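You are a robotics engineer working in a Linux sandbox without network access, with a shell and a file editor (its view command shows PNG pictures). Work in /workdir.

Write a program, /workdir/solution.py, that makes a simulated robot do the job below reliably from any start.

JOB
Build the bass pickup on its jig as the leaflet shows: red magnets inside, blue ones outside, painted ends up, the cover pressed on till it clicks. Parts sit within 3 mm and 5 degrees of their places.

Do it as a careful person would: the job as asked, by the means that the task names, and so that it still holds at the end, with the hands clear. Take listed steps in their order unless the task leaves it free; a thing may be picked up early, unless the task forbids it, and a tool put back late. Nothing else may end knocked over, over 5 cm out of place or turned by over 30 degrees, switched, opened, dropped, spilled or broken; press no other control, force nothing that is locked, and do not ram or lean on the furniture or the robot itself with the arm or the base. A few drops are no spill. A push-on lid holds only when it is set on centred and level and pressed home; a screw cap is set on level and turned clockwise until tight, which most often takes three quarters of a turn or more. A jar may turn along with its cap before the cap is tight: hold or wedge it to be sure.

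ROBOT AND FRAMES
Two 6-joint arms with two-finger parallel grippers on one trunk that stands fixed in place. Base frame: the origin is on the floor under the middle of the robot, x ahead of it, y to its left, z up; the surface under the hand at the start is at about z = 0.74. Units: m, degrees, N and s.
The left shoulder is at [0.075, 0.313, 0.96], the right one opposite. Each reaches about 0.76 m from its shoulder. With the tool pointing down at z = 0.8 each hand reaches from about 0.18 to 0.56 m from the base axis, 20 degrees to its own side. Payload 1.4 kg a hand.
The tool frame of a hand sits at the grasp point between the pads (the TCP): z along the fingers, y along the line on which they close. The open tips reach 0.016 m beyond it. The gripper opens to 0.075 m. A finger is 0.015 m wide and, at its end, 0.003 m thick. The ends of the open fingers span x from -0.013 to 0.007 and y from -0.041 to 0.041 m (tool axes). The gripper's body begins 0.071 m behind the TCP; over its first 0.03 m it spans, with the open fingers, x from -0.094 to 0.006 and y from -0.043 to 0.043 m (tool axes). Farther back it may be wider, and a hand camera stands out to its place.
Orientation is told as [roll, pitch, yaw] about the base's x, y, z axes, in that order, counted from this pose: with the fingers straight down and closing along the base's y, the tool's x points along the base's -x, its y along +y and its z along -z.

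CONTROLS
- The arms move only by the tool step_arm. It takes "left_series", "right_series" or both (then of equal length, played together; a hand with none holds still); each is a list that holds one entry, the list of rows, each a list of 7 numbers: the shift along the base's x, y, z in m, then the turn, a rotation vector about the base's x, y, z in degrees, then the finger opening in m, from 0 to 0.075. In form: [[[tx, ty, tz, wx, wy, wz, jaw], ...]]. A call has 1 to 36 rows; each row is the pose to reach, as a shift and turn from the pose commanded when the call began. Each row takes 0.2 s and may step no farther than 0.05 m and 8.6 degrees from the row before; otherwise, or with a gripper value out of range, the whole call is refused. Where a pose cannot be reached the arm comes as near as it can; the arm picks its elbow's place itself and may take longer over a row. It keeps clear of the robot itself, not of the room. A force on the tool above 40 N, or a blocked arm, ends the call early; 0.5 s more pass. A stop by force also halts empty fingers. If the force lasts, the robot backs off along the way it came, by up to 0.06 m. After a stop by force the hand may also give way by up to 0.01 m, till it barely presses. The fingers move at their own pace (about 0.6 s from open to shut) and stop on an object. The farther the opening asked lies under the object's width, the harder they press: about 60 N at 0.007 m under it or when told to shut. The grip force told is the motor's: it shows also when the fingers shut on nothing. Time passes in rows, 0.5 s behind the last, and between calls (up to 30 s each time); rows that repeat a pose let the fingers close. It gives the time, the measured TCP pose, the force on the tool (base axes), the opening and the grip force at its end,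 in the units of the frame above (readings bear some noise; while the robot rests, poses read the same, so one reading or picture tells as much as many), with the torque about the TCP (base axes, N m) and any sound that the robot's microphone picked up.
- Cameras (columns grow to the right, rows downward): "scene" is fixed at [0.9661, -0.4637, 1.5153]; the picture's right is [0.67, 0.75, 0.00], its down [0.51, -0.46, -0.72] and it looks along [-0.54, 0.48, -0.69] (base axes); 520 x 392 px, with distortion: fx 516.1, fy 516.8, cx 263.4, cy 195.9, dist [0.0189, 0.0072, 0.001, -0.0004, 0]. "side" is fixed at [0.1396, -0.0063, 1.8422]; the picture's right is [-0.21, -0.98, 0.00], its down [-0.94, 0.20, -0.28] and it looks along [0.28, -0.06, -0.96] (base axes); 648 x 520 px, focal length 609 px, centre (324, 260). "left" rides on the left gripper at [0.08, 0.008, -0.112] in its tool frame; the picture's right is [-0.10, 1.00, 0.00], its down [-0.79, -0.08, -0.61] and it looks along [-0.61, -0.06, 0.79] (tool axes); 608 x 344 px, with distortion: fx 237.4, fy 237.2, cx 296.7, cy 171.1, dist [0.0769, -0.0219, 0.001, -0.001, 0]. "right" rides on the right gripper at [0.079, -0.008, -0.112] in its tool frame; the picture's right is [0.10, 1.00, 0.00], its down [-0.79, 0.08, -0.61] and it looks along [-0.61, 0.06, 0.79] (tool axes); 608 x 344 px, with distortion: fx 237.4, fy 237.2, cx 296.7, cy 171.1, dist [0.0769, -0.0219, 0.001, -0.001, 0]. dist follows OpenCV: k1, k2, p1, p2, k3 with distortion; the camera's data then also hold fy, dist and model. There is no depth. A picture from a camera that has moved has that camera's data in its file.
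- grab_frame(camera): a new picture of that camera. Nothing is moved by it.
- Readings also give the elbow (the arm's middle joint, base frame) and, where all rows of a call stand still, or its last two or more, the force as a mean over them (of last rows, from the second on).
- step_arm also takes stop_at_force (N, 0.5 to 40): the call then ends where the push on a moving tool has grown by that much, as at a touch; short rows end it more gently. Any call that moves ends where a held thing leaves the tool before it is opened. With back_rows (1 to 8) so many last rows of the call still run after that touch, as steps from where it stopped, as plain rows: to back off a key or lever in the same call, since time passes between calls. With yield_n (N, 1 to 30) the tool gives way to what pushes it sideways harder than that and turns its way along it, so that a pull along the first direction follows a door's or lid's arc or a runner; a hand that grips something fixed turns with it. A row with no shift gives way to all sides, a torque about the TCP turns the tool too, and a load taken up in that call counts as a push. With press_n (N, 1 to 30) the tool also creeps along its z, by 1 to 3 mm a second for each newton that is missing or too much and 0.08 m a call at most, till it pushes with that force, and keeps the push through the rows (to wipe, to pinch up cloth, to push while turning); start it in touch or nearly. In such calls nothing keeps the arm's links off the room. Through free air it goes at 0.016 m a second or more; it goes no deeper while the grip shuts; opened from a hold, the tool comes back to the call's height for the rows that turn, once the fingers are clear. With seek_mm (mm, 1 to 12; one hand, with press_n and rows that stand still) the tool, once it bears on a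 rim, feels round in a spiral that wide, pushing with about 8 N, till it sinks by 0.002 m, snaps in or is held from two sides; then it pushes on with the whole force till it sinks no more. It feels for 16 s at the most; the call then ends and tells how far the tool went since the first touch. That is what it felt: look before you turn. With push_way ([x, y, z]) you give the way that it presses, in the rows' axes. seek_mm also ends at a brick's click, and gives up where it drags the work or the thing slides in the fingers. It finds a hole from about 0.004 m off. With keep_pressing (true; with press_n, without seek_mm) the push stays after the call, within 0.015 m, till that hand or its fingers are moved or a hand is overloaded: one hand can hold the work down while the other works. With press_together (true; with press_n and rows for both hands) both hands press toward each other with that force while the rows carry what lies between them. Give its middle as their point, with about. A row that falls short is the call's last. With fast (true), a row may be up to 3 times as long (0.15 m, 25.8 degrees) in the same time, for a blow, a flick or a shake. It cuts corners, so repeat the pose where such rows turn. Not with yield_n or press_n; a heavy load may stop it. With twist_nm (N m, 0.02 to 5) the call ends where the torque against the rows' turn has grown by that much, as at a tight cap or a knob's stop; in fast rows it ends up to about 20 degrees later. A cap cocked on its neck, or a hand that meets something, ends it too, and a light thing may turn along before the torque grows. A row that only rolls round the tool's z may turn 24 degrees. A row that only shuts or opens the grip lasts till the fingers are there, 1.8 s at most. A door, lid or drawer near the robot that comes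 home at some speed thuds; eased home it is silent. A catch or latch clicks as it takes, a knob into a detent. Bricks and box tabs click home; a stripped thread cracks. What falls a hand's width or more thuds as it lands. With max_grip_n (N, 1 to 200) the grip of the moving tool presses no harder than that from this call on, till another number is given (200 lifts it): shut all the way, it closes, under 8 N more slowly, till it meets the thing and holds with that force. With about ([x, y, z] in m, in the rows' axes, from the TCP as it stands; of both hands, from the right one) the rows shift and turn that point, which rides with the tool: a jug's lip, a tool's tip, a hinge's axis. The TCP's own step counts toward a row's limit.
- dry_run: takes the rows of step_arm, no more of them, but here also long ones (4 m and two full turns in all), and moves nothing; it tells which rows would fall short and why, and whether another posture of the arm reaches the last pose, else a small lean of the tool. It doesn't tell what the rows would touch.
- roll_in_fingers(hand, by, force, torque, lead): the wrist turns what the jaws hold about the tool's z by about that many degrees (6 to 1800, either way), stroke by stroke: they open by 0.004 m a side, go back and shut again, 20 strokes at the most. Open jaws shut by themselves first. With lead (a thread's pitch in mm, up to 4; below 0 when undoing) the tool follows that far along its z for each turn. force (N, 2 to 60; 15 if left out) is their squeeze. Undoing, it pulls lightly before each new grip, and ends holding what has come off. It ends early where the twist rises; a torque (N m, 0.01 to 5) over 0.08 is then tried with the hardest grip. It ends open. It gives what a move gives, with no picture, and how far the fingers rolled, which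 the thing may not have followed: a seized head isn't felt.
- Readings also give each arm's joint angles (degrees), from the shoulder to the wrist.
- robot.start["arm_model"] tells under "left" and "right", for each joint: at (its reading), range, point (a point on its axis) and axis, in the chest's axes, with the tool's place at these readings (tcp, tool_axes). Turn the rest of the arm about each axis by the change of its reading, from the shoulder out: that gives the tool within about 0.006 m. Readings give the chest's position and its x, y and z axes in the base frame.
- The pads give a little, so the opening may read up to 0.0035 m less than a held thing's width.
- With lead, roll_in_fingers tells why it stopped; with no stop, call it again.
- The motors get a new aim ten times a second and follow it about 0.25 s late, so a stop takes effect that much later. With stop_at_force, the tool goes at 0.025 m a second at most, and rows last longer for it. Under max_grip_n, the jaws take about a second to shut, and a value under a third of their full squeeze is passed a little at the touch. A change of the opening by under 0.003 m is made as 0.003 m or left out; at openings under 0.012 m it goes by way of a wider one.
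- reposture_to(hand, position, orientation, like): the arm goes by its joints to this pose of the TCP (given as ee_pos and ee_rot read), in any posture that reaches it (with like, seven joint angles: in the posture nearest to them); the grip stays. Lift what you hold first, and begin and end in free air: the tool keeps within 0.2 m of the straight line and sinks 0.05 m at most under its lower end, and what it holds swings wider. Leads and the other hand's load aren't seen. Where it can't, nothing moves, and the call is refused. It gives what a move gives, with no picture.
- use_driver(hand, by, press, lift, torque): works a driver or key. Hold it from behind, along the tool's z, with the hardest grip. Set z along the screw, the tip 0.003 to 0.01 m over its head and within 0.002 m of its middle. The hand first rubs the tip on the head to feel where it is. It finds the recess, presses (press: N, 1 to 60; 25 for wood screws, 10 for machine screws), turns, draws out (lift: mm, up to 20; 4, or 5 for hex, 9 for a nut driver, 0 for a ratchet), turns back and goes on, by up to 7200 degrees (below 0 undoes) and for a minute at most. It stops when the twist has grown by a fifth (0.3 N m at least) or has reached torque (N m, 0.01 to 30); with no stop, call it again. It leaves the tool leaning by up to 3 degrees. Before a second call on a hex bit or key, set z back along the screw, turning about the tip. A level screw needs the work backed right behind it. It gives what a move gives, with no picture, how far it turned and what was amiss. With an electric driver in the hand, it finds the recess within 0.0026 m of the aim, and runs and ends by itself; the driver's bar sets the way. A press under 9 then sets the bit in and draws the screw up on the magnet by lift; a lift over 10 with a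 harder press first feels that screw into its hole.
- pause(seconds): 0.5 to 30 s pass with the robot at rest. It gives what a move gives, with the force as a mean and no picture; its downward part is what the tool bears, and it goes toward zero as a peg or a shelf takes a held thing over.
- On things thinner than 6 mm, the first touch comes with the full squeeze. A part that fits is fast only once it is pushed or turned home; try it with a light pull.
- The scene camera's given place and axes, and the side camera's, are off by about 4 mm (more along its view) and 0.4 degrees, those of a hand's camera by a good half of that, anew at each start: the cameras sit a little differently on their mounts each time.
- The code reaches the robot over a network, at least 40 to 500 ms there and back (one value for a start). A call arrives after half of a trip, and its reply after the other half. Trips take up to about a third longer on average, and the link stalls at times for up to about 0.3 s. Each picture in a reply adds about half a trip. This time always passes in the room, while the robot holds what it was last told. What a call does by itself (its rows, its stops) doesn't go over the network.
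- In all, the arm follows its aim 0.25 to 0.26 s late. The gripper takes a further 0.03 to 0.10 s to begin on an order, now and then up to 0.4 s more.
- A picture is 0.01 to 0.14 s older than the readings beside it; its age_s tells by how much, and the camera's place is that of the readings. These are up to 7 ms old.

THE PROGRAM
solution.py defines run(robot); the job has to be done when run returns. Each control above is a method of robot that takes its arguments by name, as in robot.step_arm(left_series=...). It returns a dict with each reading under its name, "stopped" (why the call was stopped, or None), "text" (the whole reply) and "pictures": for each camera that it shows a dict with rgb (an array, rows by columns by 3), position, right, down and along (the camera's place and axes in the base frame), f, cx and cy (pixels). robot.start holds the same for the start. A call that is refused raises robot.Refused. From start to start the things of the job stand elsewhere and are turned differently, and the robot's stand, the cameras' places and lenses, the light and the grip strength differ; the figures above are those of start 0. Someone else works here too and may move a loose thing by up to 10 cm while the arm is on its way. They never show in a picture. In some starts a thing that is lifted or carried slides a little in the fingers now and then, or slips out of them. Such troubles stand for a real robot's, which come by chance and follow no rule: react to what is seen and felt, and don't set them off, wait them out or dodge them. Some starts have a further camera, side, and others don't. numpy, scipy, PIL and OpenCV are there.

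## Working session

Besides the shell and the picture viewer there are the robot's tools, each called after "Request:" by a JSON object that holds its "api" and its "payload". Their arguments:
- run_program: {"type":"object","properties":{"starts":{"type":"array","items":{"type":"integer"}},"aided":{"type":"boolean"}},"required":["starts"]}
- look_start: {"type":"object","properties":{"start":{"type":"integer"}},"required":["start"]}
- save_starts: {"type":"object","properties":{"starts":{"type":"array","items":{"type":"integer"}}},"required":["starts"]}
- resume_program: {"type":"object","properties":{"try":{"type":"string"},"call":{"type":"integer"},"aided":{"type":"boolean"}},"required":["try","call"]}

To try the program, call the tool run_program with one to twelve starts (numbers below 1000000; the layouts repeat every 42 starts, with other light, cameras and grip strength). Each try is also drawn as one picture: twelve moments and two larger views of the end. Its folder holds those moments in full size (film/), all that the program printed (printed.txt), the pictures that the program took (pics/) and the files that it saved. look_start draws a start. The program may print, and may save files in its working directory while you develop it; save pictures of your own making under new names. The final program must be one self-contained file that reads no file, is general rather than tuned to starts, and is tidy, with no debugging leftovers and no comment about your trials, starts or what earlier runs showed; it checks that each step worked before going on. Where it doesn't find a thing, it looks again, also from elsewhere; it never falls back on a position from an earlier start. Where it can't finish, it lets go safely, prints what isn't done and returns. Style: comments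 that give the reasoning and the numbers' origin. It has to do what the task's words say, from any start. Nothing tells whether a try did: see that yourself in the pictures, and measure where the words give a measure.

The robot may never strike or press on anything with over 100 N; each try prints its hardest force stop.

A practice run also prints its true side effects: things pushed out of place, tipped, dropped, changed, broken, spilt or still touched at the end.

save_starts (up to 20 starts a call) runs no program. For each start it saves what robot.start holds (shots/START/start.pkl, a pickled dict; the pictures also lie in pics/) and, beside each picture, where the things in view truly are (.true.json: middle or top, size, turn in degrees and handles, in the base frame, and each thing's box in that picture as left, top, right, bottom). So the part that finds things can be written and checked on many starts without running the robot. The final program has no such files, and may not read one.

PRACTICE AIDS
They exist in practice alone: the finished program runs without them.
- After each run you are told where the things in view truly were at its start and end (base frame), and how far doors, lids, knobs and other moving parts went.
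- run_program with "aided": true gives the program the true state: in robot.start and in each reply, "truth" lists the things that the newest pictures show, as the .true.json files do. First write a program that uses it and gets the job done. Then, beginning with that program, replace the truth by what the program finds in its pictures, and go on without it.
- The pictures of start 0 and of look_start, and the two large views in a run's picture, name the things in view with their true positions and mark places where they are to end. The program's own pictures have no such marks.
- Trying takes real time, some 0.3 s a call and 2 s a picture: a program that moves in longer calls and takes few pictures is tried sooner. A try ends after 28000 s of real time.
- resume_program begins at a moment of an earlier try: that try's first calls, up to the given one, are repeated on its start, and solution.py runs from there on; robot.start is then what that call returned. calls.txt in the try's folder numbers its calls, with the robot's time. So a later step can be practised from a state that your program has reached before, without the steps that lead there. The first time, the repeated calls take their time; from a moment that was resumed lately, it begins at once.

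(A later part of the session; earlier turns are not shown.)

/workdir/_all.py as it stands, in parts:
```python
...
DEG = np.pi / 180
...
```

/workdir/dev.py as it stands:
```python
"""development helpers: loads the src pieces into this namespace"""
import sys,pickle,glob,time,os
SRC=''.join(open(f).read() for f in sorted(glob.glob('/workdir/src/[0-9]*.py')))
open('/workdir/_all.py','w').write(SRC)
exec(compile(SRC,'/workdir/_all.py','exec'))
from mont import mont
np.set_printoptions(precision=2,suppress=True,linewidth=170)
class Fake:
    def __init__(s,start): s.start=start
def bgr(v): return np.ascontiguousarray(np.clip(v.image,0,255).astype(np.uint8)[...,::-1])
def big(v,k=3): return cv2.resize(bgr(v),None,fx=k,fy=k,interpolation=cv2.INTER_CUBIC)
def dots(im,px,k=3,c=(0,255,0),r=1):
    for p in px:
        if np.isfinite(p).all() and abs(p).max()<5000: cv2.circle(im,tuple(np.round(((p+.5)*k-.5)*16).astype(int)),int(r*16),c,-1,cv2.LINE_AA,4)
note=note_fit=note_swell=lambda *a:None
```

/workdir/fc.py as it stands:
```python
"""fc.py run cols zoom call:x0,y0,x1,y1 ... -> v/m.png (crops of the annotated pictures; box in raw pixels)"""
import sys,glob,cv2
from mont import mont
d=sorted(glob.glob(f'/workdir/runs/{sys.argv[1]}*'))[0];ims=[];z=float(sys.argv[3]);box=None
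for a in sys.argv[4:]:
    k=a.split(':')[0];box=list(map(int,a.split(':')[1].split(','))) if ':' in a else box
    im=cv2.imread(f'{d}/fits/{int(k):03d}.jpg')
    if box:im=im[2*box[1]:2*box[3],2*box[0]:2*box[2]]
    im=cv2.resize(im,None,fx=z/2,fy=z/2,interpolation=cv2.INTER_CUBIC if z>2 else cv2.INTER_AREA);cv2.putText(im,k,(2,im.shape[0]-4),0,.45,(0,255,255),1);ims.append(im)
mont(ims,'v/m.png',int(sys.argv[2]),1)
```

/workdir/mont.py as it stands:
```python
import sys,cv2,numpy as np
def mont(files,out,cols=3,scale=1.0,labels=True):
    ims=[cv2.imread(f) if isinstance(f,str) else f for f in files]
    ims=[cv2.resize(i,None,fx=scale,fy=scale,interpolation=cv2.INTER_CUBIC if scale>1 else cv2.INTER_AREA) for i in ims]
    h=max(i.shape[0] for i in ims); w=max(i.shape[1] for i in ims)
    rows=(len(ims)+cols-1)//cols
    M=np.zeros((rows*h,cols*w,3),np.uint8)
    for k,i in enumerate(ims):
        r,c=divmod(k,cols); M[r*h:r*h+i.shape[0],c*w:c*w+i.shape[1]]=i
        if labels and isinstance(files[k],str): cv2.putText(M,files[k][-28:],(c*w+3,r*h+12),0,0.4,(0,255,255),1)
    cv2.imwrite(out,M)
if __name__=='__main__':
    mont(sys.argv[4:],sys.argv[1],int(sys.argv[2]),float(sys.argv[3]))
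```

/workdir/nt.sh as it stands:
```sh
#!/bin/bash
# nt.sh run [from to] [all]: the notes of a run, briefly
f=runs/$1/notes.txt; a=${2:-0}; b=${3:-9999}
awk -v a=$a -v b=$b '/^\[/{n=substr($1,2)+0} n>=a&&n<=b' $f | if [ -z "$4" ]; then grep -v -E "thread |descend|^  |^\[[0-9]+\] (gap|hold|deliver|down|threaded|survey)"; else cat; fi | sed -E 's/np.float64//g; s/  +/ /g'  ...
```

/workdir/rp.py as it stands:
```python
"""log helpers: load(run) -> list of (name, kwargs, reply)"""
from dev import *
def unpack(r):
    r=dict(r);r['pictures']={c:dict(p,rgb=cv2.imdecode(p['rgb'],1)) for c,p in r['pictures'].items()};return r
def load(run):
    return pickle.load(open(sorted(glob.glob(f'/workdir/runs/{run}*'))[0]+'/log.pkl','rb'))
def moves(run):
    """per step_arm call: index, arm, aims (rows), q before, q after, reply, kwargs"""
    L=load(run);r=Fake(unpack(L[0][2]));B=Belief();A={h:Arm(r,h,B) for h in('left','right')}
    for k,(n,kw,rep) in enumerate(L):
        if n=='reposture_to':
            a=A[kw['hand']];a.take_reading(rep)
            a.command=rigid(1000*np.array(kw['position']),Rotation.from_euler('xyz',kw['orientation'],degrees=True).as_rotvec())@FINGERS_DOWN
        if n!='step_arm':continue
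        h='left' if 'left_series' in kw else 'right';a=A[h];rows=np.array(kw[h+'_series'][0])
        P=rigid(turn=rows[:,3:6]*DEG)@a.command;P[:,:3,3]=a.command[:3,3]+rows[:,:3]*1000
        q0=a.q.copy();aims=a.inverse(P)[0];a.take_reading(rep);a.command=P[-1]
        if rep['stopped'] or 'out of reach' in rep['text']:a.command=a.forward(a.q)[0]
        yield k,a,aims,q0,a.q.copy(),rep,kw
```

```bash
cd /workdir && sed -i "s#    im=cv2.imread(f'{d}/fits/{int(k):03d}.jpg')#    k=str(min(int(f[-7:-4]) for f in glob.glob(d+'/fits/*') if int(f[-7:-4])>=int(k)));im=cv2.imread(f'{d}/fits/{int(k):03d}.jpg')#" fc.py; python3 fc.py 026_start38 4 1.9 194:215,70,380,230 202 205 208 216 220 224 235; cp v/m.png v/a.png; python3 fc.py 026_start5 3 0.7 162 166 170 
```

```text
(no output)
```

View /workdir/v/a.png

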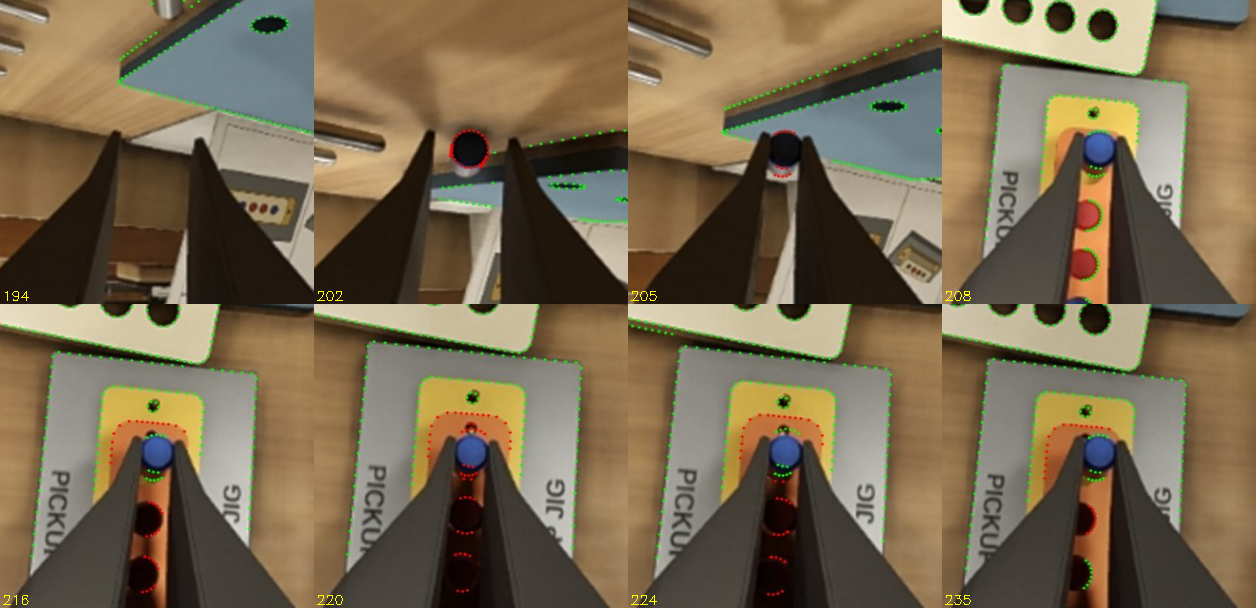

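View /workdir/v/m.png

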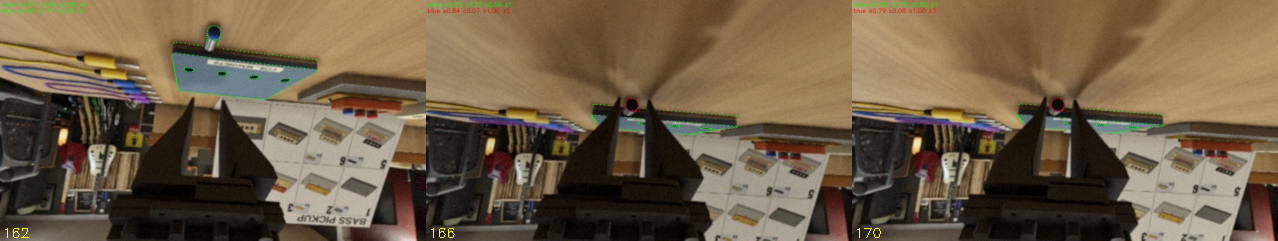

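```bash
cd /workdir && cat > jt.py <<'E'
"""jt.py run from to: per move the last aim, the joints reached, force"""
from rp import *
for k,a,aims,q0,q,rep,kw in moves(sys.argv[1]):
    if int(sys.argv[2])<=k<=int(sys.argv[3]):print(k,a.name[0],len(aims),'q',(q/DEG).round(1),'aim-q',((aims[-1]-q)/DEG).round(1),'moved',((q-q0)/DEG).round(1),'F',np.round(rep[a.name+'_wrist_force']).astype(int),'z',round(rep[a.name+'_ee_pos'][2]*1000))
E
sed -i 's/precision=2,suppress=True,linewidth=170/precision=2,suppress=True,linewidth=200/' dev.py; python3 jt.py 026_start5 161 173; echo;  python3 jt.py 026_start38 206 237
```

```text
161 r 23 q [-15.8   1.8 154.1 -18.6  77.4 -16. ] aim-q [-0.3 -0.9  0.6 -1.  -0.7  0.8] moved [-43.9 -47.2  83.1 -77.7 -13.2  48.3] F [ 3  0 -1] z 820
163 r 9 q [-15.7  15.1 156.8 -32.9  77.9 -15.7] aim-q [-0.1  0.9  0.2 -0.6  0.4  0.7] moved [  0.1  13.3   2.7 -14.3   0.5   0.3] F [1 0 2] z 773
165 r 7 q [-15.6  20.9 158.2 -40.2  77.7 -15.7] aim-q [ 0.3  3.  -0.7 -1.9 -0.6  0.1] moved [ 0.1  5.8  1.4 -7.3 -0.2  0. ] F [-12   0  20] z 755
167 r 7 q [-15.4  14.4 156.3 -33.3  77.8 -15.9] aim-q [ 0.3 -0.8 -0.8  0.7 -0.  -0.5] moved [ 0.2 -6.5 -1.9  6.9  0.1 -0.2] F [ 0  0 -2] z 779
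169 r 7 q [-15.9  21.4 158.3 -41.2  77.2 -15.5] aim-q [ 0.2  3.5 -1.3 -1.4 -0.2  0.4] moved [-0.5  7.   2.  -7.9 -0.6  0.4] F [-16   2  28] z 754
171 r 7 q [-15.6  14.4 156.5 -33.4  77.7 -15.9] aim-q [ 0.4 -0.6 -0.9  0.8  0.7 -0.6] moved [ 0.3 -7.  -1.8  7.8  0.5 -0.4] F [-1  0 -2] z 778
173 r 7 q [-15.8  21.  157.  -38.9  77.4 -15.8] aim-q [ 0.3  5.  -2.  -3.8  0.4 -0. ] moved [-0.2  6.6  0.5 -5.5 -0.3  0.1] F [-3  1  4] z 755

206 r 22 q [  2.4  34.3 108.8  15.2  49.1  54.8] aim-q [ 0.4  1.  -1.2  1.3 -1.1  2.2] moved [ 26.    8.4 -20.5  20.3  -3.4 101.8] F [-2  0  1] z 845
207 r 14 q [ 16.8  44.7  98.7  18.9  47.2 114.2] aim-q [ 0.4  1.2  0.4 -0.6 -1.1  0.3] moved [ 14.4  10.4 -10.1   3.7  -1.9  59.4] F [ 0 -1  0] z 831
209 r 7 q [ 16.7  47.9  98.8  16.   46.9 114.3] aim-q [ 0.1  0.9  0.6 -0.9 -1.   0.8] moved [-0.1  3.2  0.1 -2.9 -0.3  0.1] F [0 0 1] z 810
211 r 14 q [ 16.7  47.9  98.8  15.9  47.  114.4] aim-q [ 0.  -0.  -0.2 -0.4 -0.4 -0.1] moved [ 0.   0.   0.  -0.1  0.1  0.1] F [-1  0  0] z 810
213 r 14 q [ 16.7  47.9  98.7  15.8  47.  114.4] aim-q [ 0.  -0.1 -0.1 -0.4 -0.3  0. ] moved [ 0.   0.  -0.1 -0.1  0.   0. ] F [ 0  1 -1] z 811
215 r 14 q [ 16.7  47.9  98.7  15.6  47.  114.4] aim-q [ 0.  -0.  -0.1 -0.2 -0.2  0. ] moved [ 0.   0.   0.  -0.2  0.   0. ] F [0 0 0] z 811
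217 r 4 q [ 16.7  48.8  98.8  15.4  47.  114.4] aim-q [ 0.   1.3 -0.2  0.2 -0.2  0. ] moved [ 0.   0.9  0.1 -0.2  0.   0. ] F [ 0 -1  2] z 804
219 r 16 q [ 16.7  49.   98.7  15.4  47.5 114.6] aim-q [-0.   2.   0.5  1.7  3.  -0.2] moved [ 0.   0.2 -0.1  0.   0.5  0.2] F [0 0 4] z 801
221 r 7 q [ 16.2  49.5  98.7  14.1  45.9 114.2] aim-q [-0.3  1.6  0.9 -1.6 -0.  -0.5] moved [-0.5  0.5  0.  -1.3 -1.6 -0.4] F [-1 -1  3] z 802
223 r 5 q [ 16.3  49.6  98.8  14.1  46.1 114.2] aim-q [-0.1  2.4  0.5  1.6  3.2  0. ] moved [0.1 0.1 0.1 0.  0.2 0. ] F [0 1 5] z 801
225 r 7 q [ 16.3  47.3  98.5  16.8  45.8 114.2] aim-q [ 0.  -1.8 -0.6  0.3  0.1  0. ] moved [ 0.  -2.3 -0.3  2.7 -0.3  0. ] F [-1  0 -1] z 817
226 r 5 q [ 16.1  44.9  98.7  18.9  46.5 114.4] aim-q [-0.4 -1.9  0.6  1.   0.9  0.5] moved [-0.2 -2.4  0.2  2.1  0.7  0.2] F [ 3  0 -1] z 832
228 r 7 q [ 16.5  47.5  98.9  15.5  47.1 114.6] aim-q [ 0.5  1.2  0.3 -0.5  0.7  0.6] moved [ 0.4  2.6  0.2 -3.4  0.6  0.2] F [ 0 -1  1] z 813
230 r 14 q [ 16.5  47.4  98.9  15.3  46.9 114.6] aim-q [ 0.1  0.  -0.1 -0.5 -0.8  0.1] moved [ 0.  -0.1  0.  -0.2 -0.2  0. ] F [ 0 -1 -1] z 814
232 r 14 q [ 16.5  47.4  98.9  14.9  46.5 114.6] aim-q [-0.  -0.  -0.1 -0.3 -0.9  0. ] moved [ 0.   0.   0.  -0.4 -0.4  0. ] F [0 0 0] z 816
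234 r 14 q [ 16.4  47.4  98.9  14.9  46.3 114.6] aim-q [ 0.1 -0.1 -0.1 -0.  -0.9  0.1] moved [-0.1  0.   0.   0.  -0.2  0. ] F [0 0 0] z 816
236 r 4 q [ 16.4  49.1  98.9  14.8  46.3 114.6] aim-q [ 0.1  1.3 -0.2  0.1 -0.2  0. ] moved [ 0.   1.7  0.  -0.1  0.   0. ] F [-1  0  1] z 803
```

```bash
cd /workdir && ./nt.sh 026_start20 15 32 a | grep -v "^ [jpmctrb][^a]"; ./nt.sh 026_start11 15 130 a | grep -v "^ " | grep -v thread | head -30; python3 fc.py 026_start20 3 1.3 22:150,10,450,250 25 28
```

```text
[15] survey 
 magnet board [ 574.50 -166.30 740.00] -90 0 
 baseplate [491.10 349.90 750.00] -163 7 
[15] route baseplate left c9.1 lean-36 x-18 z2.4 yaw16
[22] descend baseplate [-1.65 -0.15 -1.94] 0.40
[23] gap 41.40
[25] hold [-0.65 -0.14 -0.06 0.04 0.25 -0.26]
[25] deliver 2.89 3
[30] thread [ -1.00 -12.60 0.21 -3.01 -0.11 -0.10] [ 0.00 0.15 0.00 -2.94 0.88 -0.03]
[31] deliver 1000000.00 3
[31] TROUBLE the baseplate lies so in the hand that it can't be put down
[15] survey 
[28] survey 
[28] route baseplate left c7.9 lean24 x-18 z3.5 yaw106
[35] descend baseplate [0.54 0.08 0.25] -0.58
[37] gap 41.40
[39] hold [-0.20 0.02 -0.10 0.04 0.18 -0.26]
[39] deliver 1000000.00 3
[39] TROUBLE the baseplate lies so in the hand that it can't be put down
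[41] deliver 0.00 0.50
[45] down 0.45 1.40 0.01
[47] down 0.38 1.32 0.01
[51] left baseplate 0.38 0.97 0.01
[64] survey 
[64] route baseplate left c6.3 lean24 x-2 z3.5 yaw45
[71] descend baseplate [ 0.03 -0.26 -0.77] -0.21
[72] gap 41.60
[74] hold [-0.01 -0.00 -0.03 0.07 0.35 -0.03]
[74] deliver 2.02 3
[79] deliver 1000000.00 3
[79] TROUBLE the baseplate lies so in the hand that it can't be put down
[81] deliver 0.00 0.50
[85] down 2.35 1.41 0.01
[87] down 3.21 0.15 0.01
[91] left baseplate 3.11 0.76 0.01
[104] survey 
[117] survey 
```

View /workdir/v/m.png

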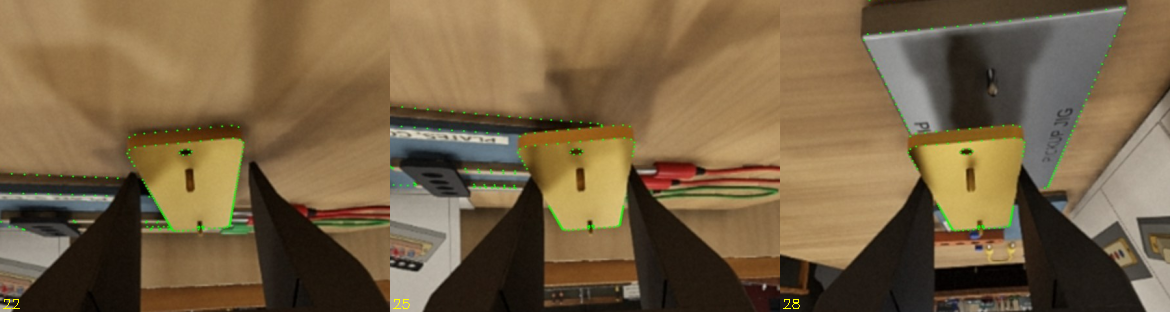

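```bash
cd /workdir && wc -l src/* && cat src/1_base.py
```

```text
  267 src/1_base.py
  281 src/2_view.py
   61 src/2b_belief.py
  298 src/3_arm.py
  196 src/4_world.py
  138 src/5_plan.py
  420 src/6_job.py
 1661 total
"""Builds the bass pickup on its jig: baseplate, coil, magnets, top plate, cover.

The holes leave about 0.3 mm of play and their lead-ins catch about 1 mm, while the arms'
readings are off by degrees and their joints stick and slip. So every part is measured by its
edges in a hand camera, and a held part is steered onto its seat as both are seen in one picture.

Lengths are in mm and angles in radians; they are converted only where the robot is called.
Poses are 4x4 matrices. A "twist" is a small move (shift, turn) in the moved thing's own axes.
"""
import re

import cv2
import numpy as np
from scipy.linalg import block_diag
from scipy.ndimage import gaussian_filter1d
from scipy.spatial.transform import Rotation

DEG = np.pi / 180
TABLE = 740.0                       # height of the table top, from the task
UP = np.array([0.0, 0.0, 1.0])
inv = np.linalg.inv
norm = np.linalg.norm


class Trouble(Exception):
    """A step did not work out; the message says what was noticed."""


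# ---------------------------------------------------------------- geometry

def rigid(shift=(0, 0, 0), turn=(0, 0, 0)):
    """Pose(s) from shift(s) and rotation vector(s)."""
    shift, turn = np.broadcast_arrays(np.asarray(shift, float), np.asarray(turn, float))
    poses = np.tile(np.eye(4), shift.shape[:-1] + (1, 1))
    poses[..., :3, :3] = Rotation.from_rotvec(turn.reshape(-1, 3).copy()).as_matrix().reshape(shift.shape + (3,))
    poses[..., :3, 3] = shift
    return poses


def from_twist(twist):
    return rigid(twist[..., :3], twist[..., 3:])


def turn_of(pose):
    matrix = pose[..., :3, :3]
    return Rotation.from_matrix(matrix.reshape(-1, 3, 3).copy()).as_rotvec().reshape(matrix.shape[:-1])


def to_twist(pose):
    return np.concatenate([pose[..., :3, 3], turn_of(pose)], -1)


def apply(pose, points):
    """The points (n x 3) moved by one pose or by each of many."""
    return np.asarray(points, float) @ np.swapaxes(pose[..., :3, :3], -1, -2) + pose[..., None, :3, 3]


def point(pose, local):
    return pose[..., :3, :3] @ np.asarray(local, float) + pose[..., :3, 3]


def flat(x, y, z, yaw=0.0):
    return rigid((x, y, z), (0, 0, yaw))


def yaw_of(pose):
    return np.arctan2(pose[1, 0], pose[0, 0])


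def tilt_of(pose):
    return np.arccos(np.clip(pose[..., 2, 2], -1, 1))


def lifted(pose, height):
    return rigid((0, 0, height)) @ pose


def drawn_back(tool, distance):
    """The tool's pose(s) as nearly straight up as goes without moving along the closing line."""
    up = UP - tool[..., :3, 1] * tool[..., 2:3, 1]
    return rigid(distance * up / norm(up, axis=-1, keepdims=True)) @ tool


def carried(source, target):
    """The matrix that turns a twist of the source pose into that of a target fixed to it."""
    relative = inv(target) @ source
    turn = relative[:3, :3]
    return np.block([[turn, np.cross(relative[:3, 3], turn.T).T], [np.zeros((3, 3)), turn]])


def spread(*sigmas):
    """Covariance of a twist from three deviations in mm and three in degrees."""
    return np.diag(np.square(np.array(sigmas) * [1, 1, 1, DEG, DEG, DEG]))


FINGERS_DOWN = np.diag([-1.0, 1.0, -1.0, 1.0])      # the tool's axes at zero roll, pitch and yaw


def tool_pose(position, yaw=0.0, lean=0.0):
    """Fingers down, then leant about their closing line (above 0 the camera rises)."""
    return rigid(position, (0, 0, yaw)) @ rigid(turn=(0, lean, 0)) @ FINGERS_DOWN


# ---------------------------------------------------------------- what things look like

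class Shape:
    """A rigid thing as points on its edges. The origin is the middle of its underside, x runs
    along it and z is up. Each point has the edge's direction and the normals of the two faces
    that meet there, which tell from where the edge is seen. skin: points, with normals, that
    have the thing's colour; halo: points just outside its outline, which should not."""

    def __init__(self, size, colour, corner=0.0):
        self.size, self.colour, self.corner = np.array(size, float), colour, corner
        self.holes, self.posts = [], []
        self.swell = 0.15           # pixels by which blur may move the whole outline in or out
        self.edges, self.skin, self.halo = np.zeros((0, 17)), np.zeros((0, 6)), np.zeros((0, 6))

    def add_edge(self, points, along, face_a, face_b, crease=True, depth=0.0):
        """crease: shows also where both faces are in sight. depth: height of the wall under
        (or, below 0, over) the edge, whose other rim blurs into it when seen from above."""
        columns = [np.broadcast_to(c, points.shape) for c in (points, along, face_a, face_b, -depth * UP)]
        extra = np.tile([float(crease), float(depth < 0)], (len(points), 1))
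        self.edges = np.vstack([self.edges, np.hstack(columns + [extra])])

    def add_rim(self, points, normals, height, depth, crease, foot_shows):
        along = np.cross(UP, normals)
        self.add_edge(points + height * UP, along, UP, normals, crease, depth)
        if foot_shows:
            self.add_edge(points, along, -UP, normals, False, -depth)

    def corners(self, margin=0.0):
        half = self.size[:2] / 2 + margin
        return np.array([(a * half[0], b * half[1], z) for a in (-1, 1) for b in (-1, 1) for z in (0, self.size[2])])


def ring(count):
    angles = (np.arange(count) + 0.5) * 2 * np.pi / count
    return np.c_[np.cos(angles), np.sin(angles), np.zeros(count)]


def rectangle(length, width, corner, pitch):
    """Points round a rectangle with round corners, and the outward normal at each."""
    inner = np.array([length / 2 - corner, width / 2 - corner, 0])
    normals = [ring(12)] if corner else []
    points = [np.sign(n) * inner + n * corner for n in normals]
    for axis in (0, 1):
        count = max(int(2 * inner[1 - axis] / pitch), min(7, int(inner[1 - axis])))
        run = np.outer((np.arange(count) + 0.5) / count * 2 - 1, np.eye(3)[1 - axis] * inner[1 - axis])
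        for outward in (np.eye(3)[axis], -np.eye(3)[axis]):
            points.append(run + outward * (inner[axis] + corner))
            normals.append(np.tile(outward, (count, 1)))
    return np.vstack(points), np.vstack(normals)


def slab(size, corner, colour, holes=(), posts=(), shaded=True):
    """A plate with round corners, holes (x, y, radius) and posts on its top (x, y, length,
    width, height). shaded: its walls look unlike its top."""
    shape = Shape(size, colour, corner)
    shape.holes, shape.posts = holes, posts
    length, width, height = size
    points, normals = rectangle(length, width, corner, length / 36)
    shape.halo = np.vstack([np.c_[points + margin * normals + z * UP, way * normals][start::4]
                            for margin, start in ((3, 0), (9, 2)) for z, way in ((0, 1), (height, -1))])
    shape.add_rim(points, normals, height, shaded * height, shaded, True)
    for x, y, radius in holes:
        outward = ring(14 if radius > 4 else 6)
        shape.add_rim(outward * radius + (x, y, 0), -outward, height, 0, shaded, not shaded)
    for x, y, long, wide, high in posts:
        if wide > 5:                # a pin is too thin for its two sides to be told apart
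            points, normals = rectangle(long, wide, 0, 8)
            shape.add_rim(points + (x, y, 0), normals, height + high, 0, True, False)
    shape.skin = np.array([(x, y, height, *UP) for x in np.linspace(3 - length / 2, length / 2 - 3, 12)
                           for y in np.linspace(3 - width / 2, width / 2 - 3, 4)
                           if all(np.hypot(x - a, y - b) > radius + 1.5 for a, b, radius in holes)])
    return shape


def rod(length, colour, lying=False, held=False):
    """A magnet: 12 mm thick, its painted end 3.2 mm long with a 1.2 mm chamfer. Upright, the bare
    steel mirrors the table and gives no edges to trust; lying, it mirrors the ceiling and does.
    Held in the air, its foot stands out from what is behind it."""
    shape = Shape((12, 12, length), colour, 6)
    shape.swell, out = 0.6, ring(24)
    along, slope = np.cross(UP, out), (out + UP) / np.sqrt(2)
    shape.add_edge(out * 4.8 + length * UP, along, UP, slope, False)
    shape.add_edge(out * 6 + (length - 1.2) * UP, along, slope, out, False)
    shape.add_edge(out * 6 + (length - 3.2) * UP, along, out, out)
    for height in [length - 2.2] + lying * list(np.linspace(2, length - 5, 6)):
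        shape.add_edge(out * 6 + height * UP, UP, out + 0.13 * along, out - 0.13 * along, False)
    if held:
        shape.add_edge(out * 5.5, along, -UP, out, False)
    shape.skin = np.vstack([np.c_[out * 3 + length * UP, out * 0 + UP], np.c_[out * 6 + (length - 1.8) * UP, out]])
    shape.halo = np.vstack([np.c_[out * 8 + (length - 6) * UP, out], np.c_[out * 8 + length * UP, -out]])
    return shape


# Sizes are as measured on the parts; the leaflet gives the order and the colours.
BORES = (-29.25, -9.75, 9.75, 29.25)
JIG = slab((159.3, 88.6, 15), 0, "grey", posts=[(x, 0, 4, 4, 12) for x in (-58, 58)])
BASEPLATE = slab((130.2, 42.2, 5), 5.4, "brass", [(x, 0, 2.25) for x in (-58, 58)], [(x, 0, 3.5, 3.5, 10) for x in (-42, 42)])
COIL = slab((94.6, 29.25, 14), 7.6, "copper", [(x, 0, 6.15) for x in BORES] + [(x, 0, 1.95) for x in (-42, 42)])
TOP_PLATE = slab((96, 30, 4), 6.35, "black", [(x, 0, 6.5) for x in BORES], shaded=False)
COVER = slab((103, 37.1, 21), 5.3, "cream", [(x, 0, 6.75) for x in BORES])
UPRIGHT_MAGNET = {"blue": rod(23, "blue"), "red": rod(26, "red")}
LYING_MAGNET = {"blue": rod(23, "blue", True), "red": rod(26, "red", True)}
HELD_MAGNET = {"blue": rod(23, "blue", held=True), "red": rod(26, "red", held=True)}
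PLATE_BOARD = slab((200, 149.5, 10), 6.3, "slate", posts=[(-33, y, 121.6, 7.7, 7) for y in (-19.5, 31.4)])
MAGNET_BOARD = slab((170, 135, 12), 6.7, "slate", [(x, -30, 6.6) for x in (-66, -22, 22, 66)])
MAGNET_HOLE_DEPTH = 7.0
WEIGHT = {"brass": 2.3, "copper": 1.4, "black": 0.15, "cream": 0.25, "red": 0.2, "blue": 0.2}     # N

# Colours as logarithms relative to the table's wood, which takes out each camera's cast and gain.
# The ranges are those measured on the parts, glare included. "Pink" is red + 0.65 blue: the
# wood's grain leaves it unchanged, so it tells pale brass and copper from the table.
COLOURS = {     # red/green, blue/green, pink, green
    "wood": ((-0.08, 0.13), (-0.16, 0.13), (-0.045, 0.06), (-0.8, 0.25)),
    "grey": ((-0.26, -0.08), (0.2, 0.46), (-0.02, 0.12), (-0.9, 0.6)),
    "paper": ((-0.26, -0.08), (0.16, 0.46), (-0.06, 0.12), (-0.6, 0.8)),
    "slate": ((-0.5, -0.24), (0.3, 0.6), (-0.15, 0.03), (-1.0, 0.2)),
    "brass": ((-0.17, 0.15), (-0.75, 0.19), (-0.45, -0.045), (-0.6, 0.7)),
    "copper": ((-0.1, 0.45), (-0.35, 0.26), (0.07, 0.33), (-0.7, 0.6)),
    "cream": ((-0.22, -0.09), (0.16, 0.33), (-0.05, 0.06), (0.12, 0.8)),
    "black": ((-0.33, 0.0), (0.1, 0.55), (-0.1, 0.2), (-2.5, -0.6)),
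    "red": ((0.25, 3.0), (0.05, 0.8), (0.45, 4.0), (-2.5, 0.2)),
    "blue": ((-2.0, -0.25), (0.64, 2.0), (-0.5, 0.5), (-2.0, 0.2)),
}
COLOUR_SOFTNESS = np.float32([0.03, 0.04, 0.02, 0.1])

# One finger in the tool's axes, measured from pictures of it, as cross-sections from the tip
# back: z, x of its back edge, x of its front (camera) edge, thickness.
FINGER = np.array([(16, -9, 6, 2.9), (5, -14, 6, 4.9), (-11.3, -26, 6, 7.85), (-23, -39, 6, 12.7),
                   (-38, -60, 6, 19), (-50, -95, 7, 23.5), (-66, -95, 7, 25)], float)
TIP_CORNERS = np.array([(6.0, 0, 16), (-9, 0, 16)])     # the line on which the fingers end
FINGERTIP = TIP_CORNERS.mean(0)


def finger_section(z, gap, side):
    """The corners of a finger's cross-section: inner back, inner front, outer front, outer back."""
    back, front, thick = (np.interp(-z, -FINGER[:, 0], column) for column in FINGER.T[1:])
    inner, outer = side * gap / 2, side * (gap / 2 + thick)
    return np.array([(back, inner, z), (front, inner, z), (front, outer, z), (back, outer, z)])


def finger_shape(gap):
    """The outline of the open fingers' ends as their own camera sees it. The inner line is that
    of a rounded edge, so it has its own measured points."""
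    shape = Shape((0, 0, 0), None)
    facing = np.array([1.0, 0, 0])
    for side in (-1, 1):
        inner = [(np.interp(z, (-18, 0, 3, 12), (-28.7, -17.3, -14.9, -6.7)), side * gap / 2, z) for z in range(10, -13, -2)]
        outer = [finger_section(z, gap, side)[2] for z in range(13, -30, -3)]
        end = [(5.9, side * (gap / 2 + y), 16) for y in np.linspace(1.2, 2, 5)]
        for line in map(np.array, (inner, outer, end)):
            shape.add_edge(line, np.gradient(line, axis=0), facing, -facing)
    return shape


def hand_spheres(gap):
    """Spheres (middle, radius) that fill the hand, in the tool's axes. The fingers are taken
    as they are; body and camera are larger than measured by a few mm, to keep that far off."""
    spheres = [(x, y, -82, 22) for x in (-77, -45, -12) for y in (-37, 0, 37)]
    spheres += [(45, 0, -110, 22), (97, 8, -113, 23), (97, -8, -113, 23), (-44, 0, -130, 40)]
    for z in (14.5, 10, 5, -1, -8, -17, -28, -40, -52):
        (back, inner, _), _, (front, outer, _), _ = finger_section(z, gap, 1)
        radius = (outer - inner) / 2
        spheres += [(x, side * (inner + radius), z, radius) for x in np.linspace(back + radius, front - radius, 4) for side in (-1, 1)]
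    return np.array(spheres)
```

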